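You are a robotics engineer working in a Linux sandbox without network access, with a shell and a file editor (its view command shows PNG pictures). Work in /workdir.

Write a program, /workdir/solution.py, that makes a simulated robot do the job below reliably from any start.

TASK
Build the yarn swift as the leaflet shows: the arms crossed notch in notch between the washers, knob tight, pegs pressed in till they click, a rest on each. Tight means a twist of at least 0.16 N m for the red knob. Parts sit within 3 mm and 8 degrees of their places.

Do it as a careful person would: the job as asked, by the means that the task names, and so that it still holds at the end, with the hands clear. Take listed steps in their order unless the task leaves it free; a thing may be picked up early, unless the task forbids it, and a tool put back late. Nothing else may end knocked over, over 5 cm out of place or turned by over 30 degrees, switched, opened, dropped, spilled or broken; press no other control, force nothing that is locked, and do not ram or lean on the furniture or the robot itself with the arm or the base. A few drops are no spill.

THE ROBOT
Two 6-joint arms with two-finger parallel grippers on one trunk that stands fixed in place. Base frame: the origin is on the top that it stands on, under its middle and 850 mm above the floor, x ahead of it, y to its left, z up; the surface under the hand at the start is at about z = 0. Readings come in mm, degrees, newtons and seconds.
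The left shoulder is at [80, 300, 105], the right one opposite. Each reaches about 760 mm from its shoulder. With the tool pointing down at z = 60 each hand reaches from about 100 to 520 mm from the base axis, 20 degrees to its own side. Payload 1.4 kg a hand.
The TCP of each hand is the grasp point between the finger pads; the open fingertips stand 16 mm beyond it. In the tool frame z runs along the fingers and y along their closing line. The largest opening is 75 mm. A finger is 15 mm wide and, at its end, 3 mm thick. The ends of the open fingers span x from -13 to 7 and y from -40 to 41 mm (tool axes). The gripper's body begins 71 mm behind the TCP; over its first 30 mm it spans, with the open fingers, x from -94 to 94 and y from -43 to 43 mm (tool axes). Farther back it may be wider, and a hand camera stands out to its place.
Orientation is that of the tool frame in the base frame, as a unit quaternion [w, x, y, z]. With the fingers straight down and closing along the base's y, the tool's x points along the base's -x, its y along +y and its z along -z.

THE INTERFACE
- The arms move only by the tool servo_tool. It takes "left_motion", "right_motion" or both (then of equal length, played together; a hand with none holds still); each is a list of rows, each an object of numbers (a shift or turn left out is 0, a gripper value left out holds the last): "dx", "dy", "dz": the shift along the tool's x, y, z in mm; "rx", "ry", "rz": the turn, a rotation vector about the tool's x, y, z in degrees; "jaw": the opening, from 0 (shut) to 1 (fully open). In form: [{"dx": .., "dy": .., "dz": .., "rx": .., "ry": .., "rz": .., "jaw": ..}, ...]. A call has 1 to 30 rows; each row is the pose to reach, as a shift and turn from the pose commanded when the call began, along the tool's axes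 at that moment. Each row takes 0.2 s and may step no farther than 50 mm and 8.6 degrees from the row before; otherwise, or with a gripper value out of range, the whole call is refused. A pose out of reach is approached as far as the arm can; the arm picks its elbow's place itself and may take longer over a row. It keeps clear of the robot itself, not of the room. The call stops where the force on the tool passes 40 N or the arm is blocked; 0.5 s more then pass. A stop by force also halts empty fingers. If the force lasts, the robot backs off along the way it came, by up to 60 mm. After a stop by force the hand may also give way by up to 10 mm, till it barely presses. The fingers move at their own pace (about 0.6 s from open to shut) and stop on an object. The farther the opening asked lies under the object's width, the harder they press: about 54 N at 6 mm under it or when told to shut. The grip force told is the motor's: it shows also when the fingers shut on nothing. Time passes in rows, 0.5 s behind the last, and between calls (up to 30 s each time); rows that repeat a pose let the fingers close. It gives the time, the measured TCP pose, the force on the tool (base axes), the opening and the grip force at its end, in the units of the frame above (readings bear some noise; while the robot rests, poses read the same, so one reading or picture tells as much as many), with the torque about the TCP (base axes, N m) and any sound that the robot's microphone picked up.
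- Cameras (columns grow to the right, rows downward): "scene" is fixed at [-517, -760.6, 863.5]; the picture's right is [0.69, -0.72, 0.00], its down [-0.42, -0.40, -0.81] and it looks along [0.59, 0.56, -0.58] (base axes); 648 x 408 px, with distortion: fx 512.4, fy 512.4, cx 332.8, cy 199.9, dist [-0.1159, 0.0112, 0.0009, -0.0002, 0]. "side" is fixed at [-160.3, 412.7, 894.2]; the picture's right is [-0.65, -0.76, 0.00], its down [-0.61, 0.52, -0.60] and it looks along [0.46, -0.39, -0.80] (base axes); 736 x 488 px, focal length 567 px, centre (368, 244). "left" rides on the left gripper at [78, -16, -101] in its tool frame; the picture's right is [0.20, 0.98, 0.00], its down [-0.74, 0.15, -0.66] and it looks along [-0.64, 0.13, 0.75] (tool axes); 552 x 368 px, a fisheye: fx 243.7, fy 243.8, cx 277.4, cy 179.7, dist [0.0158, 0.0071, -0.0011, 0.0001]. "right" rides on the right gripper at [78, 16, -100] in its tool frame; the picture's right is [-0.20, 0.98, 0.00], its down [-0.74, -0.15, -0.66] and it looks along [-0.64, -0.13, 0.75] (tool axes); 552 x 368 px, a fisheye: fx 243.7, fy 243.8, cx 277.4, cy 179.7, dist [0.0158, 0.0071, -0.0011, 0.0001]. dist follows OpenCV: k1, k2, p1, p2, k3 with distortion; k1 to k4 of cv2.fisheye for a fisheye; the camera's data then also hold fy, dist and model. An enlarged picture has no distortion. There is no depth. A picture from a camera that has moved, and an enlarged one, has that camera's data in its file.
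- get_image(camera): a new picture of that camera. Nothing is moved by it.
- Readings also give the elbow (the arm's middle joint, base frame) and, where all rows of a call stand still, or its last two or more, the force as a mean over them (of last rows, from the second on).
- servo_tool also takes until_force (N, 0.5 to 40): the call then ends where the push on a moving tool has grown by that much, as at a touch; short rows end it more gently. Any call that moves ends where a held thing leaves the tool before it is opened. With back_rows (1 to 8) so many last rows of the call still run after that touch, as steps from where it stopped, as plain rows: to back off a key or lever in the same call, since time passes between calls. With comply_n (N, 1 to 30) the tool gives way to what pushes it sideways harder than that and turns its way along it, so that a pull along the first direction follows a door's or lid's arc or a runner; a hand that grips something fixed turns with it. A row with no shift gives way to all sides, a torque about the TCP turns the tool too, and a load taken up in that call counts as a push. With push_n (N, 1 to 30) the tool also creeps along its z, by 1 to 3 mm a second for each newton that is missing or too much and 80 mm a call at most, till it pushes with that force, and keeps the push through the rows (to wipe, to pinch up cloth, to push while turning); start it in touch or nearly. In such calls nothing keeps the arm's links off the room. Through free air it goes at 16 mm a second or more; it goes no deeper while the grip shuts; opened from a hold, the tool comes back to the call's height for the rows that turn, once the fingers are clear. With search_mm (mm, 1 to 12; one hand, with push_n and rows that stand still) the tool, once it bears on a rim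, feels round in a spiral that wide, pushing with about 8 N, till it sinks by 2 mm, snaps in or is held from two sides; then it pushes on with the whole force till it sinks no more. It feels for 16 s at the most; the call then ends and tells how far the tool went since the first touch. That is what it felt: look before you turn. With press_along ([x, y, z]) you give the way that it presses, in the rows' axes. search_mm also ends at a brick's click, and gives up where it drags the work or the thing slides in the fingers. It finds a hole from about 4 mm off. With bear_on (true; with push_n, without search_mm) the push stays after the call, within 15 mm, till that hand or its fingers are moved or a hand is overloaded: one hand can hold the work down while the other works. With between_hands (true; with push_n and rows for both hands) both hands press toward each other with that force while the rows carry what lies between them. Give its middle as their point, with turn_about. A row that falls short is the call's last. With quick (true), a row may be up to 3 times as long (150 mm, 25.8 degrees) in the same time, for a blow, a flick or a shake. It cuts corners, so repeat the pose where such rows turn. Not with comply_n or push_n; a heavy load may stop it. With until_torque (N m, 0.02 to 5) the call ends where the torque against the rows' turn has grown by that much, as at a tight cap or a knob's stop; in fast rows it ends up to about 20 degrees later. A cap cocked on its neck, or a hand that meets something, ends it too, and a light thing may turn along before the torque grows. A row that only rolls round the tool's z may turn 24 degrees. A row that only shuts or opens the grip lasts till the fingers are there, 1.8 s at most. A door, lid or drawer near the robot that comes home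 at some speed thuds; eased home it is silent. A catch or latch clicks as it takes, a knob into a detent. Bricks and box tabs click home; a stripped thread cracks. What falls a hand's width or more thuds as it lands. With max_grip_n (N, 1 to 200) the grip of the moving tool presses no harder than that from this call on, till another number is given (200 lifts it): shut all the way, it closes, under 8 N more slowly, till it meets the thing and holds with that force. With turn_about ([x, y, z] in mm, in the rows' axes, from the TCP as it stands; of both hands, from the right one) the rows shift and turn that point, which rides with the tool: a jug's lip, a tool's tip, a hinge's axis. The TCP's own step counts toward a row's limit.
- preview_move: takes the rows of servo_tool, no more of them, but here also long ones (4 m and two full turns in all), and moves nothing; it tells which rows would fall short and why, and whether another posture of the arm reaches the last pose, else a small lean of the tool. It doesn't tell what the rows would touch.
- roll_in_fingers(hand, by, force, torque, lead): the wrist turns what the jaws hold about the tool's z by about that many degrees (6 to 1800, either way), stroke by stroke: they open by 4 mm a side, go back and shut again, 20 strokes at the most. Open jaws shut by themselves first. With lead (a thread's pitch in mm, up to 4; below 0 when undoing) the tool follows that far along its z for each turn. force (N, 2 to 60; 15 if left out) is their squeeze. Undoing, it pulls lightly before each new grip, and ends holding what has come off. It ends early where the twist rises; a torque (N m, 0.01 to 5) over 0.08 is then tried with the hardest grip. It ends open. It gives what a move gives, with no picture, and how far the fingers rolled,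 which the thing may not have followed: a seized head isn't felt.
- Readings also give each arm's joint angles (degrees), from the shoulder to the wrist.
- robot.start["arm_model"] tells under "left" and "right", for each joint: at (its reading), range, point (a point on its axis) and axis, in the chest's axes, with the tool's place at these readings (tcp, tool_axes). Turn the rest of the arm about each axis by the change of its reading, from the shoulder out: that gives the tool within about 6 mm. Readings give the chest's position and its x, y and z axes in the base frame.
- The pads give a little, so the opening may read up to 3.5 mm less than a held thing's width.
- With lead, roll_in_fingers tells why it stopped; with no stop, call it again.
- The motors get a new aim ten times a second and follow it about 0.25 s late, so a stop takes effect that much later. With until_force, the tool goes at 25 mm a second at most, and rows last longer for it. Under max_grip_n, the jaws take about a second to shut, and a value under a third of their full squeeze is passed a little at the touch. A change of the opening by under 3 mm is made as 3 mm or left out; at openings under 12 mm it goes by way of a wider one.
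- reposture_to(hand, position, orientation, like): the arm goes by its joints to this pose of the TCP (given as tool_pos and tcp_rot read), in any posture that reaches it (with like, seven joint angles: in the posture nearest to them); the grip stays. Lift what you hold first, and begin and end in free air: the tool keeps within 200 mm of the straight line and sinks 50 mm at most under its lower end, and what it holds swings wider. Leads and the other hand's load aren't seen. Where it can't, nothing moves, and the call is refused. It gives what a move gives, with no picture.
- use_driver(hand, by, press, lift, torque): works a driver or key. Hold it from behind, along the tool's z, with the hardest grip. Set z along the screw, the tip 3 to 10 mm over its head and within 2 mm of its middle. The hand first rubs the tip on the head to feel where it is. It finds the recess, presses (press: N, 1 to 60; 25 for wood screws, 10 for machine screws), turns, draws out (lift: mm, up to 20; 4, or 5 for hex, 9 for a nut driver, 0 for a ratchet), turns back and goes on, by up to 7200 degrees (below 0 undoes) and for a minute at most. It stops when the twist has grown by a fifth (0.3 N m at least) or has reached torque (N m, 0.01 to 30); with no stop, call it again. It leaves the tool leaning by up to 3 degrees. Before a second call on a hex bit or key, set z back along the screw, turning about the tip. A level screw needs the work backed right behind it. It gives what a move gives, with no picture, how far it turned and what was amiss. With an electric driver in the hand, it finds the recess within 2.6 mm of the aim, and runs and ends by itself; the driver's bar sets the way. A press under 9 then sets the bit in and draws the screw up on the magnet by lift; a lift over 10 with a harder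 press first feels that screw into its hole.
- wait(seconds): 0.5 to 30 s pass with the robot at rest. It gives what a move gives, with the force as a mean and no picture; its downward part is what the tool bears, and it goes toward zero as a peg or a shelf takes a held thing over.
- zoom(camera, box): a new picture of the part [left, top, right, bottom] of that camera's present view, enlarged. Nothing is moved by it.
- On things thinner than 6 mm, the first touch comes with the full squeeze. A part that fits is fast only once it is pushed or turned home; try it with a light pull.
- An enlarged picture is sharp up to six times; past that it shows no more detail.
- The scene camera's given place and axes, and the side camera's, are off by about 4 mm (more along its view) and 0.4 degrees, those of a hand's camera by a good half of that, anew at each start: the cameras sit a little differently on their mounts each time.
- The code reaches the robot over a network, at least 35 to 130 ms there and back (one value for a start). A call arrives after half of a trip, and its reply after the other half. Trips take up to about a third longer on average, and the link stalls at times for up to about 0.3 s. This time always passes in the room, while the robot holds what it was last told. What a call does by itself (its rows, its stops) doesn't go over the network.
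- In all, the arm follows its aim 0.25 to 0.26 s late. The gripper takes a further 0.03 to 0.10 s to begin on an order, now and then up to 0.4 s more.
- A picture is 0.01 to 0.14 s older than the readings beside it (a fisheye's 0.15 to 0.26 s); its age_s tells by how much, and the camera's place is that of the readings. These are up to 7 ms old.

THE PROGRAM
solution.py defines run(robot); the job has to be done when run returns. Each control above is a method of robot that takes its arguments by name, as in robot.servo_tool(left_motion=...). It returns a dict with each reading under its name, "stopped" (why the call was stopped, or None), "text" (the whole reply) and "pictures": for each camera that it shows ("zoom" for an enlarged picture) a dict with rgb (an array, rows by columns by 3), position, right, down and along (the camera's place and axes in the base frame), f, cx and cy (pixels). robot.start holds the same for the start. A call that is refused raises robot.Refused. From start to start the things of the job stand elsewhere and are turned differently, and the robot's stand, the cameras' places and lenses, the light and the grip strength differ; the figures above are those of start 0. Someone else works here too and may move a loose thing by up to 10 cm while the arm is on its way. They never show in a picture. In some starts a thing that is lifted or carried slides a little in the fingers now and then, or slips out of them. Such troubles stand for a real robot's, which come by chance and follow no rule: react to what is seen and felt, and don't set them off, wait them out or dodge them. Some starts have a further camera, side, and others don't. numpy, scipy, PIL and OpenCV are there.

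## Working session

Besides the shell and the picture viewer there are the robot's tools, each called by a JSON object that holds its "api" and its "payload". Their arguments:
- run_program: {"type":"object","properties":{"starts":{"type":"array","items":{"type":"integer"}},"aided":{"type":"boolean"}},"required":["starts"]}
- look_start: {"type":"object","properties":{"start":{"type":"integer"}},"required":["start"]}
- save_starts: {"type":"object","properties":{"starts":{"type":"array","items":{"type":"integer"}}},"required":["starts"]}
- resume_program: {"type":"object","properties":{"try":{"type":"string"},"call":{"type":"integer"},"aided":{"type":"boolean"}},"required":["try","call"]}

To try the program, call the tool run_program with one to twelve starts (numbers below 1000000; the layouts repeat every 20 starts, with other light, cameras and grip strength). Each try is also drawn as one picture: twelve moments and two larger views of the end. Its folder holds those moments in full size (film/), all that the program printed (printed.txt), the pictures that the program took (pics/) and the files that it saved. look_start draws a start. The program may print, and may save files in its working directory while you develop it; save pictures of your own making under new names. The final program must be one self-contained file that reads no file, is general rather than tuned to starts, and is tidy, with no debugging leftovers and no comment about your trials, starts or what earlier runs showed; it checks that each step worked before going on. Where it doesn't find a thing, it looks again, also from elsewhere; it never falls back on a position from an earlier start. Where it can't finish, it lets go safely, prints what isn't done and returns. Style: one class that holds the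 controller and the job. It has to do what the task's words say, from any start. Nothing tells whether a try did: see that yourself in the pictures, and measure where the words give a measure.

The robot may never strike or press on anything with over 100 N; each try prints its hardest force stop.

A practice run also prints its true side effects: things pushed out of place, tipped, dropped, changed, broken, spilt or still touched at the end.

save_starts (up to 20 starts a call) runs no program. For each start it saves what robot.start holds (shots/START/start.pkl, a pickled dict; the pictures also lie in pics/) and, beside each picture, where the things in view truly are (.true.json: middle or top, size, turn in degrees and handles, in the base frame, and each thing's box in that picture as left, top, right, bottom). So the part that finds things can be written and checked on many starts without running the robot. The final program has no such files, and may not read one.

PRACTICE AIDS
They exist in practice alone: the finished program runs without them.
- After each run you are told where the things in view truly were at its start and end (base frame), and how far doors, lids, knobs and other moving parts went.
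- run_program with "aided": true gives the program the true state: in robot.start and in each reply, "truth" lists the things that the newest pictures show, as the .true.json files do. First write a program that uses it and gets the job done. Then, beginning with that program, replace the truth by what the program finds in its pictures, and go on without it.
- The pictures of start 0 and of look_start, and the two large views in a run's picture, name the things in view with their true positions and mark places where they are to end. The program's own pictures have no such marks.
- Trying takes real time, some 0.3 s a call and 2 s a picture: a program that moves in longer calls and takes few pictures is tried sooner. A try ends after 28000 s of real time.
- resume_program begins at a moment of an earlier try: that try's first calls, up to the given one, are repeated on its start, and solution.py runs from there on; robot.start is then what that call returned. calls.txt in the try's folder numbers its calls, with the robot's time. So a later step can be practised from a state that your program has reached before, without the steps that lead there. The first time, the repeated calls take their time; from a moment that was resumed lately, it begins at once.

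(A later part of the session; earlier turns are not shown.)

```bash
cd /workdir; ls; wc dev/*; cat dev/common.py dev/vis.py
```

```text
dev
pics
runs
shots
solution.py
start0
   71   178  3464 dev/common.py
   63   270  4481 dev/exp.py
    6    36   322 dev/mk.sh
   16    54   908 dev/mont.py
   83   229  4712 dev/vis.py
  239   767 13887 total
import numpy as np, cv2, pickle, time
from scipy.spatial.transform import Rotation as Rot

def q2R(q):
    return Rot.from_quat([q[1],q[2],q[3],q[0]]).as_matrix()
DOWN=np.array([[-1.,0,0],[0,1,0],[0,0,-1]])
def Rz(a): return Rot.from_euler('z',a,degrees=True).as_matrix()
def Ry(a): return Rot.from_euler('y',a,degrees=True).as_matrix()
def Rx(a): return Rot.from_euler('x',a,degrees=True).as_matrix()
class Ctl:
    def __init__(s,robot):
        s.r=robot; s.last=robot.start
        s.cmd={h:(np.array(s.last[h+'_tool_pos'],float),q2R(s.last[h+'_tcp_rot'])) for h in('left','right')}
    def pose(s,h): return np.array(s.last[h+'_tool_pos'],float),q2R(s.last[h+'_tcp_rot'])
    def rows(s,h,p,R,jaw=None,step=30,astep=8,hold=0):
        p0,R0=s.cmd[h]
        d=R0.T@(np.array(p)-p0); rv=Rot.from_matrix(R0.T@R).as_rotvec(degrees=True)
        n=int(max(1,np.ceil(np.linalg.norm(d)/step),np.ceil(np.linalg.norm(rv)/astep)))
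        rows=[]
        for i in list(range(1,n+1))+[n]*hold:
            a=i/n
            row=dict(zip(('dx','dy','dz','rx','ry','rz'),[float(x) for x in list(d*a)+list(rv*a)]))
            if jaw is not None: row['jaw']=jaw
            rows.append(row)
        return rows
    def move(s,h,p,R,jaw=None,step=30,hold=0,astep=8,**kw):
        rows=s.rows(h,p,R,jaw,step,astep,hold)
        s.last=s.r.servo_tool(**{h+'_motion':rows},**kw)
        s.cmd[h]=(np.array(p,float),R)
        pp,RR=s.pose(h)
        print(h,'cmd',np.round(p,1),'err',np.round(pp-p,1),'rot',np.round(Rot.from_matrix(RR@R.T).as_rotvec(degrees=True),1),'F',s.last[h+'_force'],'stop',s.last['stopped'],list(s.last.get('pictures',{})))
        return s.last

class Kin:
    J=[0,1,3,4,5,6]
    def __init__(s,start,h):
        m=start['arm_model'][h]
        s.at=np.array(m['at'])[s.J]; s.rng=np.array(m['range'])[s.J]
        s.pt=np.array(m['point'])[s.J]+np.array(start['chest position']); s.ax=np.array(m['axis'])[s.J]
        s.ax/=np.linalg.norm(s.ax,axis=1)[:,None]
        s.p0=np.array(m['tcp'])+np.array(start['chest position']); U,_,V=np.linalg.svd(np.array(m['tool_axes']).T); s.R0=U@V
    def fk(s,q,jac=False):
        R=np.eye(3); t=np.zeros(3); ax=[]; pt=[]
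        for i in range(6):
            ax.append(R@s.ax[i]); pt.append(R@s.pt[i]+t)
            Ri=cv2.Rodrigues(s.ax[i]*np.radians(q[i]-s.at[i]))[0]
            t=t+R@(s.pt[i]-Ri@s.pt[i]); R=R@Ri
        p=R@s.p0+t; Rt=R@s.R0
        if not jac: return p,Rt
        ax=np.array(ax); pt=np.array(pt)
        return p,Rt,np.vstack([np.cross(ax,p-pt).T,ax.T]),pt
    def ik(s,p,R,q=None):
        q=s.at.copy() if q is None else np.array(q,float)
        for it in range(60):
            pp,RR,J,_=s.fk(q,True)
            e=np.r_[p-pp,cv2.Rodrigues(R@RR.T)[0].ravel()]
            if np.abs(e[:3]).max()<1e-3 and np.abs(e[3:]).max()<1e-5: return q,True
            W=np.r_[1,1,1,200,200,200]
            dq=np.degrees(np.linalg.solve((J.T*W**2)@J+25*np.eye(6),(J.T*W**2)@e))
            q=q+dq*min(1,20/np.abs(dq).max())
        return q,False
    def margin(s,p,R):
        q,ok=s.ik(np.array(p,float),R)
        return (np.minimum(q-s.rng[:,0],s.rng[:,1]-q).min() if ok else -99),q

BASE={'left':np.array([60.,300]),'right':np.array([60.,-300])}
def ori(yaw,tilt=0):
    return Rz(yaw)@Ry(-tilt)@DOWN
def radial(h,p):
    d=np.array(p[:2])-BASE[h]; return np.degrees(np.arctan2(d[1],d[0]))
def slim(r): return {k:v for k,v in r.items() if k not in('text','pictures','truth','arm_model')}
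from common import *
from scipy.optimize import least_squares
def rv2R(v): return cv2.Rodrigues(np.asarray(v,float))[0]
class Cam:
    def __init__(s,p):
        s.rgb=p.get('rgb'); s.pos=np.array(p['position'],float)
        U,_,V=np.linalg.svd(np.array([p['right'],p['down'],p['along']],float).T); s.R=U@V
        s.f=np.array([p['f'],p.get('fy',p['f'])]); s.c=np.array([p['cx'],p['cy']])
        s.model=p.get('model'); s.k=np.array(p.get('dist',[0]*5),float)
    def pc(s,X):
        X=np.atleast_2d(X); k=s.k
        if s.model=='fisheye':
            r=np.hypot(X[:,0],X[:,1])+1e-9; t=np.arctan2(r,X[:,2]); t2=t*t
            u=X[:,:2]*(t*(1+t2*(k[0]+t2*(k[1]+t2*(k[2]+t2*k[3]))))/r)[:,None]
        else:
            u=X[:,:2]/np.maximum(X[:,2:],1e-3)
            if s.model:
                x,y=u.T; r2=x*x+y*y; g=1+r2*(k[0]+r2*(k[1]+r2*k[4]))
                u=np.c_[x*g+2*k[2]*x*y+k[3]*(r2+2*x*x),y*g+k[2]*(r2+2*y*y)+2*k[3]*x*y]
        return u*s.f+s.c
    def proj(s,P,pos=None,R=None):
        return s.pc((np.atleast_2d(P)-(s.pos if pos is None else pos))@(s.R if R is None else R))
def circle(c,r,n=40,a0=0,a1=360):
    a=np.radians(a0+(a1-a0)*(np.arange(n)+.5)/n)
    return np.array(c)+r*np.c_[np.cos(a),np.sin(a),0*a],np.c_[-np.sin(a),np.cos(a),0*a]
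def line(a,b,n=20):
    a=np.array(a,float); b=np.array(b,float); t=(np.arange(n)+.5)/n
    return a+(b-a)*t[:,None],np.tile((b-a)/np.linalg.norm(b-a),(n,1))
def cat(L): return np.vstack([l[0] for l in L]),np.vstack([l[1] for l in L])
def prep(rgb,sig=0.7):
    return cv2.GaussianBlur(np.sqrt(rgb.astype(np.float32)+4)*16,(0,0),sig)
def profiles(img,u,nrm,rng,st=0.5):
    t=np.arange(-rng,rng+1e-6,st)
    m=(u[:,None]+nrm[:,None]*t[None,:,None]).astype(np.float32)
    return cv2.remap(img,m[...,0],m[...,1],cv2.INTER_LINEAR,borderMode=cv2.BORDER_REPLICATE),t
def normals(cam,P,T,pos=None,R=None):
    u=cam.proj(P,pos,R); d=cam.proj(P+T*.1,pos,R)-u; d/=np.linalg.norm(d,axis=1)[:,None]+1e-12
    return u,np.c_[d[:,1],-d[:,0]]
def find_edges(img,u,nrm,rng,thr=4):
    pr,t=profiles(img,u,nrm,rng+1)
    g=np.linalg.norm(pr[:,2:]-pr[:,:-2],axis=2); t=t[1:-1]
    pk=(g[:,1:-1]>=g[:,2:])&(g[:,1:-1]>g[:,:-2])
    sc=np.where(pk,np.minimum(g[:,1:-1],25)*np.exp(-.5*(t[1:-1]/(rng*.8))**2),0)
    i=sc.argmax(1)+1; n=np.arange(len(u)); a,b,c=g[n,i-1],g[n,i],g[n,i+1]
    off=t[i]+.5*.5*(a-c)/np.minimum(a-2*b+c,-1e-6)
    H,W=img.shape[:2]
    ok=(sc.max(1)>thr)&(u[:,0]>2)&(u[:,0]<W-3)&(u[:,1]>2)&(u[:,1]<H-3)
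    return off,ok
def draw(cam,P,pos=None,R=None,sc=2,im=None,col=(0,255,0)):
    if im is None: im=cv2.resize(cam.rgb[...,::-1],None,fx=sc,fy=sc,interpolation=cv2.INTER_CUBIC)
    for x,y in (cam.proj(P,pos,R)+.5)*sc-.5:
        if abs(x)<5000 and abs(y)<5000: cv2.circle(im,(int(round(x)),int(round(y))),1,col,-1)
    return im
def fitpose(cam,model,pivot,rngs=(12,8,5,3,2,1.5),x0=None,mask=None):
    img=prep(cam.rgb); x=np.zeros(6) if x0 is None else np.array(x0,float)
    def pose(x):
        R=rv2R(np.radians(x[3:])); return pivot+x[:3]+R@(cam.pos-pivot),R@cam.R
    for rng in rngs:
        P,T=model(pose(x)[0])
        u,n=normals(cam,P,T,*pose(x)); off,ok=find_edges(img,u,n,rng)
        if mask is not None: ok&=mask[np.clip(u[:,1].astype(int),0,mask.shape[0]-1),np.clip(u[:,0].astype(int),0,mask.shape[1]-1)]
        tg=u+n*off[:,None]
        f=lambda x: np.r_[((cam.proj(P[ok],*pose(x))-tg[ok])*n[ok]).sum(1),x/np.r_[10,10,10,5,5,5]*.3]
        r=least_squares(f,x,loss='cauchy',f_scale=rng/5); x=r.x
    res=r.fun[:-6]
    return x,pose(x),np.median(np.abs(res)),(np.abs(res)<.5).sum(),P[ok][np.abs(res)<.5]
def fitgen(cams,model,x0,sig,rngs=(12,8,5,3,2,1.5),thr=4):
    """model(x,i,cam)->(P,T) in world"""
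    imgs=[prep(c.rgb) for c in cams]; x0=np.array(x0,float); x=x0.copy()
    for rng in rngs:
        D=[]
        for i,c in enumerate(cams):
            P,T=model(x,i,c); u,n=normals(c,P,T); off,ok=find_edges(imgs[i],u,n,rng,thr); D.append((u+n*off[:,None],n,ok))
        def f(x): return np.concatenate([((c.proj(model(x,i,c)[0])-D[i][0])*D[i][1]).sum(1)[D[i][2]] for i,c in enumerate(cams)]+[(x-x0)/sig*.3])
        r=least_squares(f,x,loss='cauchy',f_scale=rng/5); x=r.x
    res=r.fun[:-len(x)]
    return x,np.median(np.abs(res)),(np.abs(res)<.5).mean()
def side(c,p,r0,z0,r1,z1,n=12):
    a=np.arctan2(c[1]-p[1],c[0]-p[0]); d=np.hypot(c[1]-p[1],c[0]-p[0]); rc=r0+(r1-r0)*(c[2]-z0)/(z1-z0); b=np.arccos(np.clip(rc/d,-1,1))
    return [line([p[0]+r0*np.cos(t),p[1]+r0*np.sin(t),z0],[p[0]+r1*np.cos(t),p[1]+r1*np.sin(t),z1],n) for t in(a-b,a+b)]
def arc(c,p,r,z,which,n=30,m=80):
    a=np.degrees(np.arctan2(c[1]-p[1],c[0]-p[0]))+(180 if which=='far' else 0)
    return circle([p[0],p[1],z],r,n,a-m,a+m)
```

```bash
cd /workdir; cat dev/exp.py; cat dev/mk.sh; cat dev/mont.py; tail -60 solution.py; ls runs | head -50; ls runs/021_start0 runs/021_start0/pics
```

```text
class Exp(Ctl):
    def __init__(s,robot):
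        super().__init__(robot); s.K={h:Kin(pickle.loads(ARM),h) for h in BASE} if 'arm_model' not in robot.start else {h:Kin(robot.start,h) for h in BASE}
        s.tr=robot.start.get('truth')
    def say(s,r,tag=''):
        s.last=r
        ex={k:v for k,v in slim(r).items() if not any(k.endswith(e) for e in('_pos','_rot','_force','_torque','_width','angles','elbow','axes','position','z of')) and k!='t' and v is not None}
        print(tag,'t',r.get('t'),ex,*[(h[0],r[h+'_tool_pos'],r[h+'_force'],r[h+'_ft_torque'],r[h+'_width'],r[h+'_grasp_force']) for h in BASE if h==s.h])
        return r
    def things(s,name,cam='side'):
        r=s.r.get_image(camera=cam); return [o for o in r['truth'] if name in o['name']]
    def near(s,name,p,cam='side'):
        o=min(s.things(name,cam),key=lambda o:np.linalg.norm(np.array(o['centre'])-p)); print('   truth',o['name'],o['centre'],o['yaw'],o['tilt']); return o
    def rel(s,h,d,n=None,R=None,jaw=None,hold=0,tag='rel',**kw):
        s.h=h; p0,R0=s.cmd[h]; d=np.array(d,float); R=R0 if R is None else R
        rows=s.rows(h,p0+d,R,jaw,step=30 if n is None else np.linalg.norm(d)/n+1e-6,hold=hold)
        r=s.r.servo_tool(**{h+'_motion':rows},**kw); s.say(r,tag)
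        s.cmd[h]=(p0+d,R) if not r['stopped'] and not kw.get('push_n') else s.pose(h)
        return r
    def to(s,h,p,R,jaw=None,**kw):
        m,q=s.K[h].margin(p,R)
        if m<0: print('!!! margin',m,p)
        return s.rel(h,np.array(p)-s.cmd[h][0],R=R,jaw=jaw,tag='to %s'%np.round(p,1),**kw)
    def fine(s,h,p,R,tol=.7,tries=4):
        K=s.K[h]; s.h=h; p=np.array(p,float)
        if np.linalg.norm(s.cmd[h][0]-p)>30 or np.abs(s.cmd[h][1]-R).max()>.06: s.to(h,p+[0,0,20],R)
        qd=K.ik(p,R)[0]; up=K.ik(p+[0,0,8],R,qd)[0]-qd
        sg=np.where(up>=0,1,-1); back=up+sg*np.array([1,1.7,1.7,1.7,1.7,1.4])
        off=-sg*np.array([.36,.8,.65,.65,.73,.55])
        for i in range(tries):
            qs=[qd+off+back*a for a in(.5,1,1,.83,.66,.5,.37,.24,.13,.06,0,0)]
            rows=[s.rows(h,*K.fk(q),step=999,astep=99)[0] for q in qs]
            r=s.r.servo_tool(**{h+'_motion':rows}); s.last=r; s.cmd[h]=K.fk(qs[-1])
            pm,Rm=s.pose(h); e=pm-p; print('   fine',np.round(e,1),np.round(Rot.from_matrix(Rm@R.T).as_rotvec(degrees=True),1))
            if np.linalg.norm(e[:2])<tol and abs(e[2])<1: break
            off+=(qd-K.ik(pm,Rm,qd)[0])*(1 if i==0 else .6)
    def zoom(s,cam,P,rad):
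        im=s.r.get_image(camera=cam)['pictures'][cam] if cam in BASE else s.r.start['pictures'][cam] if cam in s.r.start.get('pictures',{}) else s.r.get_image(camera=cam)['pictures'][cam]
        C=Cam(im); u=C.proj(P)[0]; r=rad*C.f[0]/np.linalg.norm(C.pos-P); H,W=im['rgb'].shape[:2]
        return s.r.zoom(camera=cam,box=[int(max(0,u[0]-r)),int(max(0,u[1]-r)),int(min(W,u[0]+r)),int(min(H,u[1]+r))])['pictures']['zoom']
    def align(s,h,name,goal,R,n=3,cam='side'):
        for i in range(n):
            o=s.near(name,s.pose(h)[0],cam); e=np.array(goal)-o['centre']
            if np.abs(e).max()<.6: break
            s.fine(h,s.pose(h)[0]+e,R)
    def pickarm(s,name):
        h='left'
        for k in range(3):
            s.to(h,[300,230,120],ori(-80,25),jaw=.65)
            o=s.near(name,[320,285,17],h); a=np.radians(o['yaw']); p=np.array(o['centre'])+28*np.array([np.cos(a),np.sin(a),0]); R=ori(o['yaw'],25)
            s.to(h,p+[0,0,60],R); s.fine(h,p-R@[0,0,10],R,tol=1.5)
            s.rel(h,[0,0,0],jaw=0,hold=3,max_grip_n=200); s.rel(h,[0,0,50]); s.rel(h,[0,0,50],hold=2); s.near(name,[320,285,60],h)
            if s.last['left_width']>25 and s.last['left_grasp_force']>10: return
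    def goq(s,h,q,n=3,hold=2,**kw):
        p,R=s.K[h].fk(q); s.h=h
        rows=s.rows(h,p,R,step=max(1e-3,np.linalg.norm(p-s.cmd[h][0])/n+1e-6),hold=hold)
        r=s.r.servo_tool(**{h+'_motion':rows},**kw); s.say(r,'goq'); s.cmd[h]=(p,R) if not r['stopped'] else s.pose(h); return r
    def push(s,h,p,R,F,**kw):
        K=s.K[h]; q=K.ik(p,R,np.array(s.last[h+'_joint angles'])[Kin.J])[0]; J=K.fk(q,True)[2]
        return s.goq(h,q+np.degrees(J[:3].T@np.array(F,float)/1000/np.array([80,80,80,10,10,10])),**kw)
    def show(s):
        T=s.r.get_image(camera='side')['truth']
        print('   ',[(o['name'][:9],o['centre'],o['yaw'],o['tilt']) for o in T if 'dark' in o['name'] or 'base' in o['name'] or ('swift peg' in o['name'] and o['centre'][2]>90) or ('rest' in o['name'] and o['centre'][2]>40)])
#!/bin/bash
# build an experiment: stdin = run()
cd /workdir
{ cat dev/common.py; sed 's/^from common import \*//' dev/vis.py; python3 -c "
import pickle
s=pickle.load(open('shots/${1:-0}/start.pkl','rb')); print('ARM=',pickle.dumps({k:s[k] for k in('arm_model','chest position')}))"; cat dev/exp.py; cat; } > solution.py
import sys,cv2,numpy as np
def mont(ims,cols,out,size=None,labels=None):
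    if size is None: size=(ims[0].shape[1],ims[0].shape[0])
    o=[]
    for i,im in enumerate(ims):
        s=min(size[0]/im.shape[1],size[1]/im.shape[0])
        r=cv2.resize(im,None,fx=s,fy=s,interpolation=cv2.INTER_AREA if s<1 else cv2.INTER_CUBIC) if s!=1 else im
        c=np.zeros((size[1],size[0],3),np.uint8); r=r[:size[1],:size[0]]; c[:r.shape[0],:r.shape[1]]=r
        if labels: cv2.putText(c,str(labels[i]),(4,16),0,0.55,(0,255,255),1,cv2.LINE_AA)
        o.append(c)
    while len(o)%cols: o.append(np.zeros_like(o[0]))
    cv2.imwrite(out,np.vstack([np.hstack(o[i:i+cols]) for i in range(0,len(o),cols)]))
if __name__=='__main__':
    out,cols,w,h=sys.argv[1],int(sys.argv[2]),int(sys.argv[3]),int(sys.argv[4])
    fs=sys.argv[5:]
    mont([cv2.imread(f) for f in fs],cols,out,(w,h),[f.split('/')[-1][:-4] for f in fs])
        K=s.K[h]; s.h=h; p=np.array(p,float)
        if np.linalg.norm(s.cmd[h][0]-p)>30 or np.abs(s.cmd[h][1]-R).max()>.06: s.to(h,p+[0,0,20],R)
        qd=K.ik(p,R)[0]; up=K.ik(p+[0,0,8],R,qd)[0]-qd
        sg=np.where(up>=0,1,-1); back=up+sg*np.array([1,1.7,1.7,1.7,1.7,1.4])
        off=-sg*np.array([.36,.8,.65,.65,.73,.55])
        for i in range(tries):
            qs=[qd+off+back*a for a in(.5,1,1,.83,.66,.5,.37,.24,.13,.06,0,0)]
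            rows=[s.rows(h,*K.fk(q),step=999,astep=99)[0] for q in qs]
            r=s.r.servo_tool(**{h+'_motion':rows}); s.last=r; s.cmd[h]=K.fk(qs[-1])
            pm,Rm=s.pose(h); e=pm-p; print('   fine',np.round(e,1),np.round(Rot.from_matrix(Rm@R.T).as_rotvec(degrees=True),1))
            if np.linalg.norm(e[:2])<tol and abs(e[2])<1: break
            off+=(qd-K.ik(pm,Rm,qd)[0])*(1 if i==0 else .6)
    def zoom(s,cam,P,rad):
        im=s.r.get_image(camera=cam)['pictures'][cam] if cam in BASE else s.r.start['pictures'][cam] if cam in s.r.start.get('pictures',{}) else s.r.get_image(camera=cam)['pictures'][cam]
        C=Cam(im); u=C.proj(P)[0]; r=rad*C.f[0]/np.linalg.norm(C.pos-P); H,W=im['rgb'].shape[:2]
        return s.r.zoom(camera=cam,box=[int(max(0,u[0]-r)),int(max(0,u[1]-r)),int(min(W,u[0]+r)),int(min(H,u[1]+r))])['pictures']['zoom']
    def align(s,h,name,goal,R,n=3,cam='side'):
        for i in range(n):
            o=s.near(name,s.pose(h)[0],cam); e=np.array(goal)-o['centre']
            if np.abs(e).max()<.6: break
            s.fine(h,s.pose(h)[0]+e,R)
    def pickarm(s,name):
        h='left'
        for k in range(3):
            s.to(h,[300,230,120],ori(-80,25),jaw=.65)
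            o=s.near(name,[320,285,17],h); a=np.radians(o['yaw']); p=np.array(o['centre'])+28*np.array([np.cos(a),np.sin(a),0]); R=ori(o['yaw'],25)
            s.to(h,p+[0,0,60],R); s.fine(h,p-R@[0,0,10],R,tol=1.5)
            s.rel(h,[0,0,0],jaw=0,hold=3,max_grip_n=200); s.rel(h,[0,0,50]); s.rel(h,[0,0,50],hold=2); s.near(name,[320,285,60],h)
            if s.last['left_width']>25 and s.last['left_grasp_force']>10: return
    def goq(s,h,q,n=3,hold=2,**kw):
        p,R=s.K[h].fk(q); s.h=h
        rows=s.rows(h,p,R,step=max(1e-3,np.linalg.norm(p-s.cmd[h][0])/n+1e-6),hold=hold)
        r=s.r.servo_tool(**{h+'_motion':rows},**kw); s.say(r,'goq'); s.cmd[h]=(p,R) if not r['stopped'] else s.pose(h); return r
    def push(s,h,p,R,F,**kw):
        K=s.K[h]; q=K.ik(p,R,np.array(s.last[h+'_joint angles'])[Kin.J])[0]; J=K.fk(q,True)[2]
        return s.goq(h,q+np.degrees(J[:3].T@np.array(F,float)/1000/np.array([80,80,80,10,10,10])),**kw)
    def show(s):
        T=s.r.get_image(camera='side')['truth']
        print('   ',[(o['name'][:9],o['centre'],o['yaw'],o['tilt']) for o in T if 'dark' in o['name'] or 'base' in o['name'] or ('swift peg' in o['name'] and o['centre'][2]>90) or ('rest' in o['name'] and o['centre'][2]>40)])
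def run(robot):
    c=Exp(robot); L=[]; T={}
    def look(h,tag,zoom=None):
        r=robot.get_image(camera=h); d=dict(h=h,tag=tag,pic=r['pictures'][h],read=slim(c.last),truth=r['truth'])
        if zoom: d['zoom']=robot.zoom(camera=h,box=zoom)['pictures']['zoom']
        L.append(d)
    for h,s in(('left',1),('right',-1)):
        c.to(h,[380,300*s,170],ori(0,12)); c.to(h,[230,300*s,168],ori(0,0),hold=2); look(h,'A',[180,60,380,260])
        c.to(h,[215,140*s,168],ori(-48*s,0),hold=2); look(h,'B')
        if h=='left':
            c.to(h,[268,10,150],ori(-55,20),hold=2); look(h,'S')
            c.to(h,[280,-30,150],ori(-100,25),hold=2); look(h,'S2')
            c.to(h,[260,200,150],ori(-60,20)); c.to(h,[245,275,70],ori(-60,20),hold=2); look(h,'W')
            c.to(h,[355,240,90],ori(-90,25),hold=2); look(h,'D')
            c.to(h,[300,300,160],ori(0,20))
        else:
            c.to(h,[280,-26,145],ori(51,5),hold=2); look(h,'S')
            c.to(h,[215,-107,180],ori(51,20),hold=2); look(h,'S2')
            c.to(h,[320,-290,165],ori(0,20),hold=2); look(h,'P')
            c.to(h,[240,-290,165],ori(0,20)); c.to(h,[250,-290,80],ori(0,20),hold=2); look(h,'R')
    pickle.dump(dict(L=L,start={k:robot.start[k] for k in('arm_model','chest position','truth')}),open('log.pkl','wb'))
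002_start0
003_start0
004_start0
005_start0
005_start5
006_start0
007_start0
008_start0
009_start0
010_start0
011_start0
012_start0
013_start0
014_start0
015_start0
016_start0
017_start0
018_start0
019_start0
020_start0
021_start0
021_start1
021_start2
021_start3
021_start4
021_start5
021_start6
021_start7
021_start8
021_start9
runs/021_start0:
calls.txt
film
film.png
log.pkl
pics
printed.txt
solution.py

runs/021_start0/pics:
000_left.json
000_left.png
000_right.json
000_right.png
000_scene.json
000_scene.png
000_side.json
000_side.png
003_left.json
003_left.png
004_zoom.json
004_zoom.png
007_left.json
007_left.png
009_left.json
009_left.png
011_left.json
011_left.png
015_left.json
015_left.png
017_left.json
017_left.png
022_right.json
022_right.png
023_zoom.json
023_zoom.png
026_right.json
026_right.png
028_right.json
028_right.png
030_right.json
030_right.png
033_right.json
033_right.png
036_right.json
036_right.png
```

```bash
cd /workdir; mkdir -p /tmp/v; python3 dev/mont.py /tmp/v/a.png 3 552 368 $(ls runs/021_start3/pics/0{03,07,09,11,15,17}_left.png runs/021_start3/pics/0{22,26,28,30,33,36}_right.png); python3 -c "
import pickle
d=pickle.load(open('runs/021_start3/log.pkl','rb'))
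print(d['L'][0]['read'])
print({k:v for k,v in d['L'][0]['pic'].items() if k!='rgb'})
for o in d['start']['truth']: print(o)
print(d['start']['arm_model']['left'])
"
```

```text
{'stopped': None, 't': 3.1, 'left_tool_pos': [235.9, 296.8, 169.1], 'left_tcp_rot': [0.007, -0.002, 1.0, -0.004], 'left_force': [3.0, -0.5, 1.8], 'left_mean force': [2.88, -1.05, 2.21], 'left_ft_torque': [-0.01, -0.08, 0.05], 'left_width': 74.9, 'left_grasp_force': 0.0, 'left_joint angles': [0.4, -11.3, 0.0, 104.5, 85.9, 89.6, 0.6], 'left_elbow': [28.0, 300.1, 364.0], 'right_tool_pos': [397.6, -294.5, 124.8], 'right_tcp_rot': [-0.006, 0.003, 1.0, 0.006], 'right_force': [-0.1, -1.9, 0.2], 'right_mean force': [0.05, 0.04, 0.09], 'right_ft_torque': [-0.01, 0.0, -0.04], 'right_width': 74.9, 'right_grasp_force': 0.1, 'right_joint angles': [0.5, 25.4, 0.0, 73.6, 81.7, 89.3, 0.8], 'right_elbow': [192.9, -299.1, 343.1], "left joints allow a turn about the tool's z of": [70.0, -70.0], 'chest position': [0.0, 0.0, 104.9], 'chest axes': [[1.0, 0.0, 0.0], [0.0, 1.0, 0.0], [0.0, 0.0, 1.0]]}
{'position': array([156.3, 281.6, 268.3]), 'right': array([-0.2054,  0.9786, -0.0096]), 'down': array([0.7287, 0.1595, 0.666 ]), 'along': array([ 0.6533,  0.1298, -0.7459]), 'f': 243.7, 'cx': 277.4, 'cy': 179.7, 'fy': 243.8, 'dist': array([ 0.0158,  0.0071, -0.0011,  0.0001]), 'model': 'fisheye', 'age_s': 0.226}
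{'name': 'swift base', 'centre': [280.0, -25.0, 50.0], 'size': [140.0, 140.0, 101.0], 'yaw': -2.0, 'tilt': 0, 'foot_top_z': [0.0, 101.0]}
{'name': 'dark swift arm', 'centre': [320.0, 285.0, 17.0], 'size': [260.0, 30.0, 18.0], 'yaw': -90.0, 'tilt': 0, 'foot_top_z': [8.0, 26.0]}
{'name': 'nylon washer', 'centre': [235.0, 360.0, 13.0], 'size': [32.0, 32.0, 9.0], 'yaw': 119.0, 'tilt': 0, 'foot_top_z': [8.0, 17.0]}
{'name': 'yarn rest', 'centre': [268.0, -224.0, 16.0], 'size': [38.0, 38.0, 16.0], 'yaw': -93.0, 'tilt': 0, 'foot_top_z': [8.0, 24.0]}
{'name': 'yarn rest', 'centre': [264.0, -288.0, 16.0], 'size': [38.0, 38.0, 16.0], 'yaw': -93.0, 'tilt': 0, 'foot_top_z': [8.0, 24.0]}
{'name': 'pale swift arm', 'centre': [395.0, 285.0, 17.0], 'size': [260.0, 30.0, 18.0], 'yaw': -90.0, 'tilt': 0, 'foot_top_z': [8.0, 26.0]}
{'name': 'nylon washer', 'centre': [235.0, 285.0, 13.0], 'size': [32.0, 32.0, 9.0], 'yaw': -90.0, 'tilt': 0, 'foot_top_z': [8.0, 17.0]}
{'name': 'yarn rest', 'centre': [261.0, -352.0, 16.0], 'size': [38.0, 38.0, 16.0], 'yaw': -93.0, 'tilt': 0, 'foot_top_z': [8.0, 24.0]}
{'name': 'yarn rest', 'centre': [257.0, -416.0, 16.0], 'size': [38.0, 38.0, 16.0], 'yaw': -93.0, 'tilt': 0, 'foot_top_z': [8.0, 24.0]}
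{'name': 'swift peg', 'centre': [348.0, -229.0, 67.0], 'size': [14.0, 14.0, 99.0], 'yaw': -93.0, 'tilt': 0, 'foot_top_z': [17.0, 116.0]}
{'name': 'swift peg', 'centre': [344.0, -293.0, 67.0], 'size': [14.0, 14.0, 99.0], 'yaw': -93.0, 'tilt': 0, 'foot_top_z': [17.0, 116.0]}
{'name': 'swift peg', 'centre': [340.0, -357.0, 67.0], 'size': [14.0, 14.0, 99.0], 'yaw': -93.0, 'tilt': 0, 'foot_top_z': [17.0, 116.0]}
{'name': 'swift peg', 'centre': [337.0, -421.0, 67.0], 'size': [14.0, 14.0, 99.0], 'yaw': -93.0, 'tilt': 0, 'foot_top_z': [17.0, 116.0]}
{'name': 'red knob', 'centre': [235.0, 195.0, 20.0], 'size': [30.0, 30.0, 23.0], 'yaw': -90.0, 'tilt': 0, 'foot_top_z': [8.0, 31.0]}
{'name': 'peg board', 'centre': [302.0, -323.0, 14.0], 'size': [280.0, 150.0, 28.0], 'yaw': -93.0, 'tilt': 0, 'foot_top_z': [0.0, 28.0]}
{'name': 'arm board', 'centre': [305.0, 285.0, 4.0], 'size': [280.0, 250.0, 8.0], 'yaw': -90.0, 'tilt': 0, 'foot_top_z': [0.0, 8.0]}
{'at': [0.64, 24.77, 0.0, 76.28, 79.11, 89.34, 0.79], 'range': [[-148.0, 173.0], [-88.0, 118.0], [0.0, 0.0], [2.0, 175.0], [-88.0, 88.0], [2.0, 178.0], [-118.0, 118.0]], 'point': [[60.0, 300.0, -40.9], [80.0, 299.8, 0.0], [80.0, 299.8, 0.0], [190.6, 298.5, 239.7], [442.5, 295.7, 251.7], [481.8, 295.3, 177.6], [442.2, 295.3, 142.4]], 'axis': [[0.0, 0.0, -1.0], [0.0112, 0.9999, 0.0], [0.0, 0.0, 0.0], [0.0112, 0.9999, 0.0], [0.0112, 0.9999, 0.0], [0.9999, -0.0112, -0.0028], [0.0029, 0.0114, 0.9999]], 'slides': [False, False, False, False, False, False, False], 'tcp': [397.8, 293.7, 11.5], 'tool_axes': [[-1.0, -0.0025, 0.003], [-0.0026, 0.9999, -0.0114], [-0.0029, -0.0114, -0.9999]]}
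```

View /tmp/v/a.png

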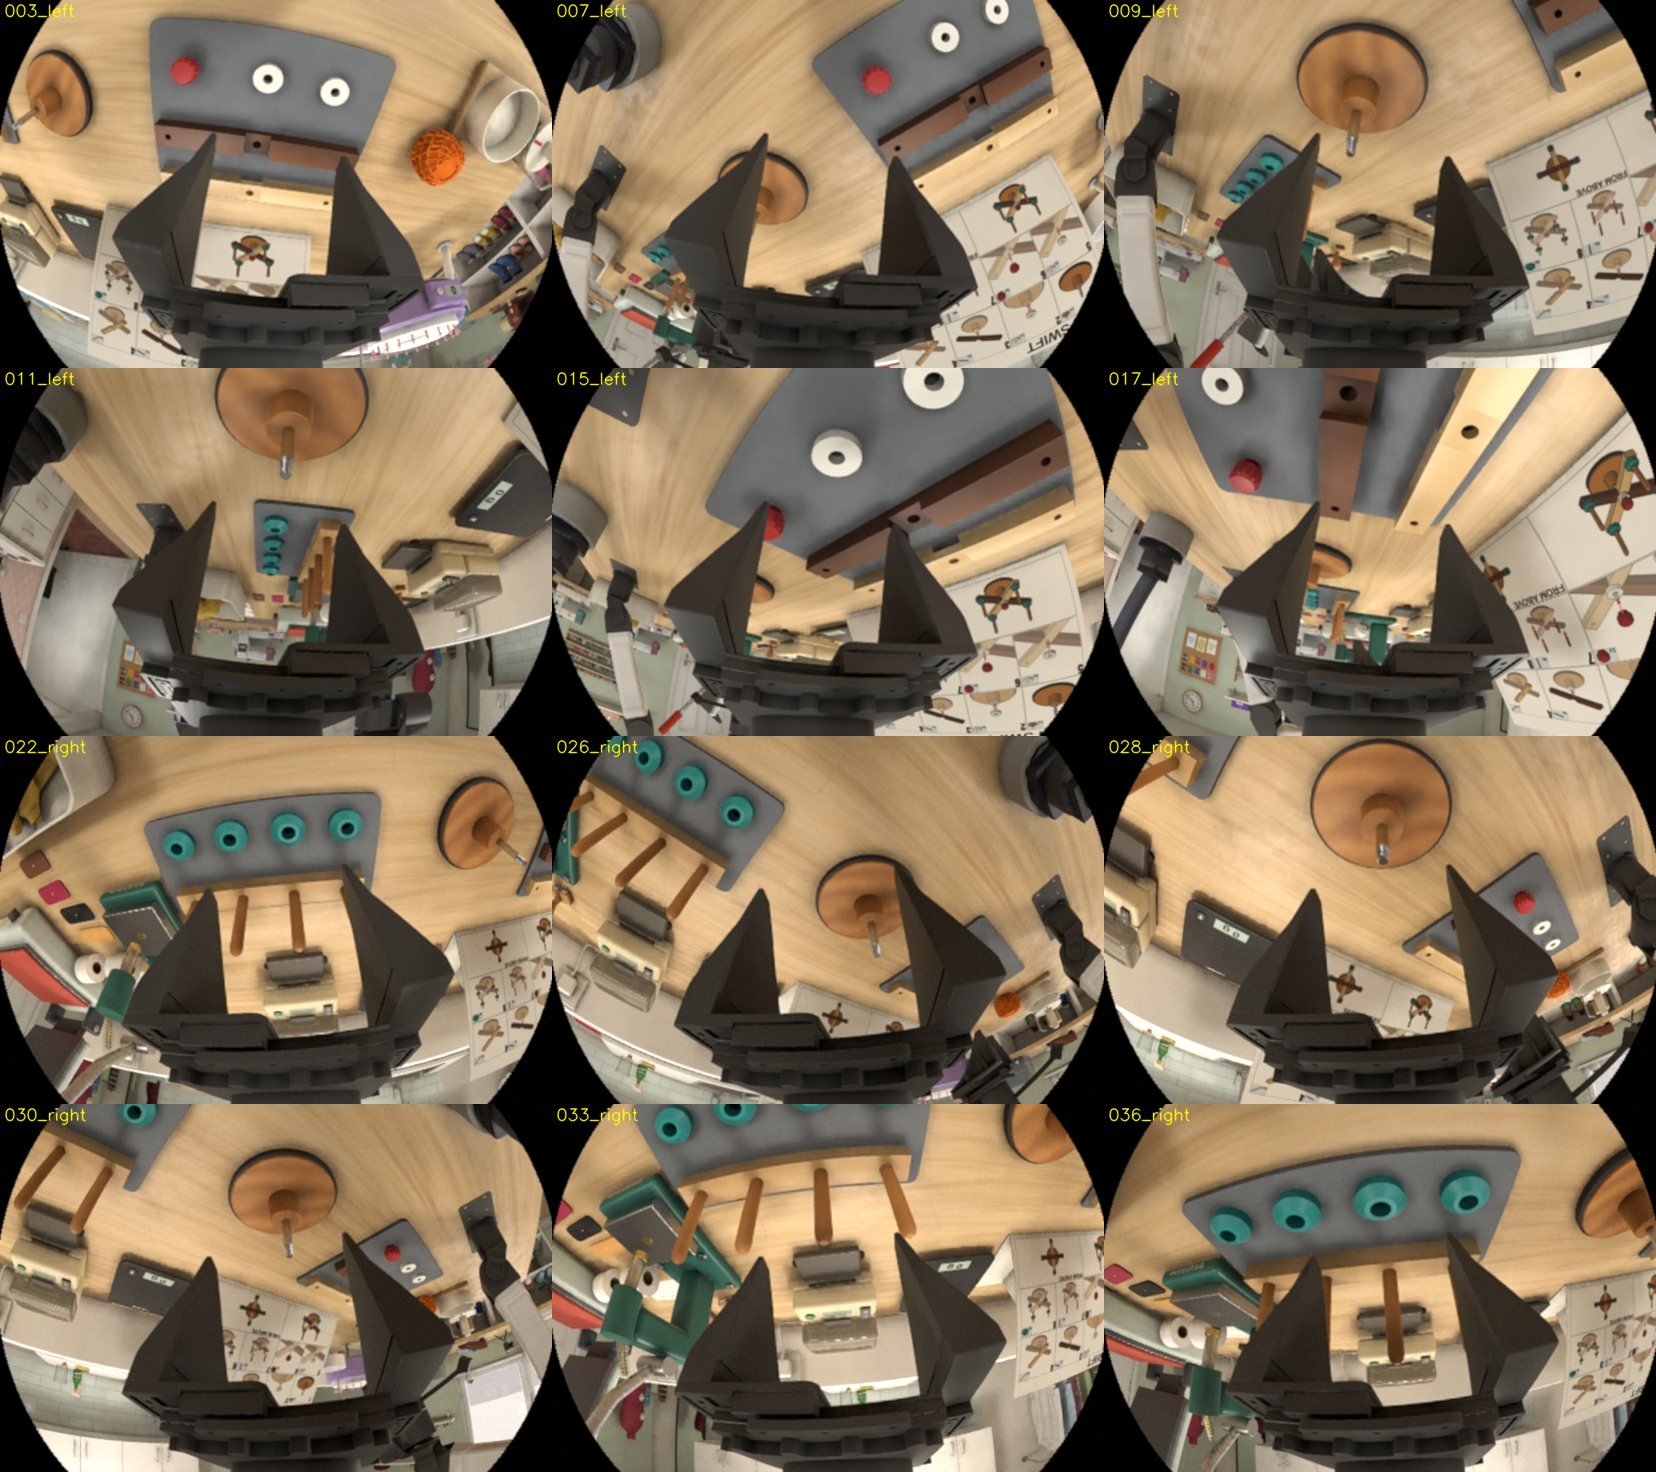

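View /workdir/start0/pics/000_side.png

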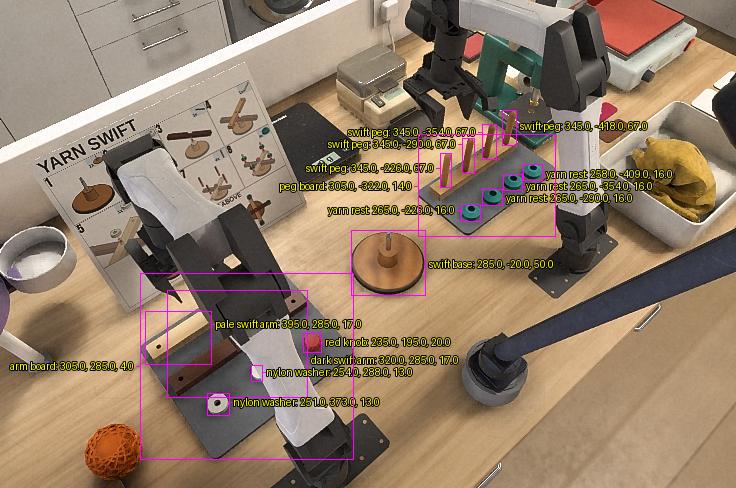

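```bash
cd /workdir; ls runs/012_start0/pics/*zoom.png runs/016_start0/pics/*zoom.png runs/010_start0/pics/*zoom.png runs/009_start0/pics/*zoom.png 2>/dev/null | tr '\n' ' '; python3 dev/mont.py /tmp/v/a.png 4 400 400 $(ls runs/012_start0/pics/*zoom.png | head -8) runs/021_start{0,4}/pics/004_zoom.png runs/021_start{2,7}/pics/023_zoom.png
```

```text
runs/009_start0/pics/006_zoom.png runs/009_start0/pics/007_zoom.png runs/009_start0/pics/012_zoom.png runs/009_start0/pics/029_zoom.png runs/009_start0/pics/030_zoom.png runs/010_start0/pics/093_zoom.png runs/010_start0/pics/096_zoom.png runs/010_start0/pics/143_zoom.png runs/010_start0/pics/145_zoom.png runs/010_start0/pics/163_zoom.png runs/012_start0/pics/187_zoom.png runs/012_start0/pics/202_zoom.png runs/012_start0/pics/212_zoom.png runs/012_start0/pics/214_zoom.png runs/012_start0/pics/222_zoom.png runs/012_start0/pics/224_zoom.png runs/012_start0/pics/238_zoom.png runs/012_start0/pics/243_zoom.png runs/012_start0/pics/245_zoom.png runs/016_start0/pics/336_zoom.png runs/016_start0/pics/344_zoom.png runs/016_start0/pics/346_zoom.png runs/016_start0/pics/348_zoom.png runs/016_start0/pics/364_zoom.png runs/016_start0/pics/366_zoom.png runs/016_start0/pics/382_zoom.png runs/016_start0/pics/434_zoom.png runs/016_start0/pics/436_zoom.png 
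```

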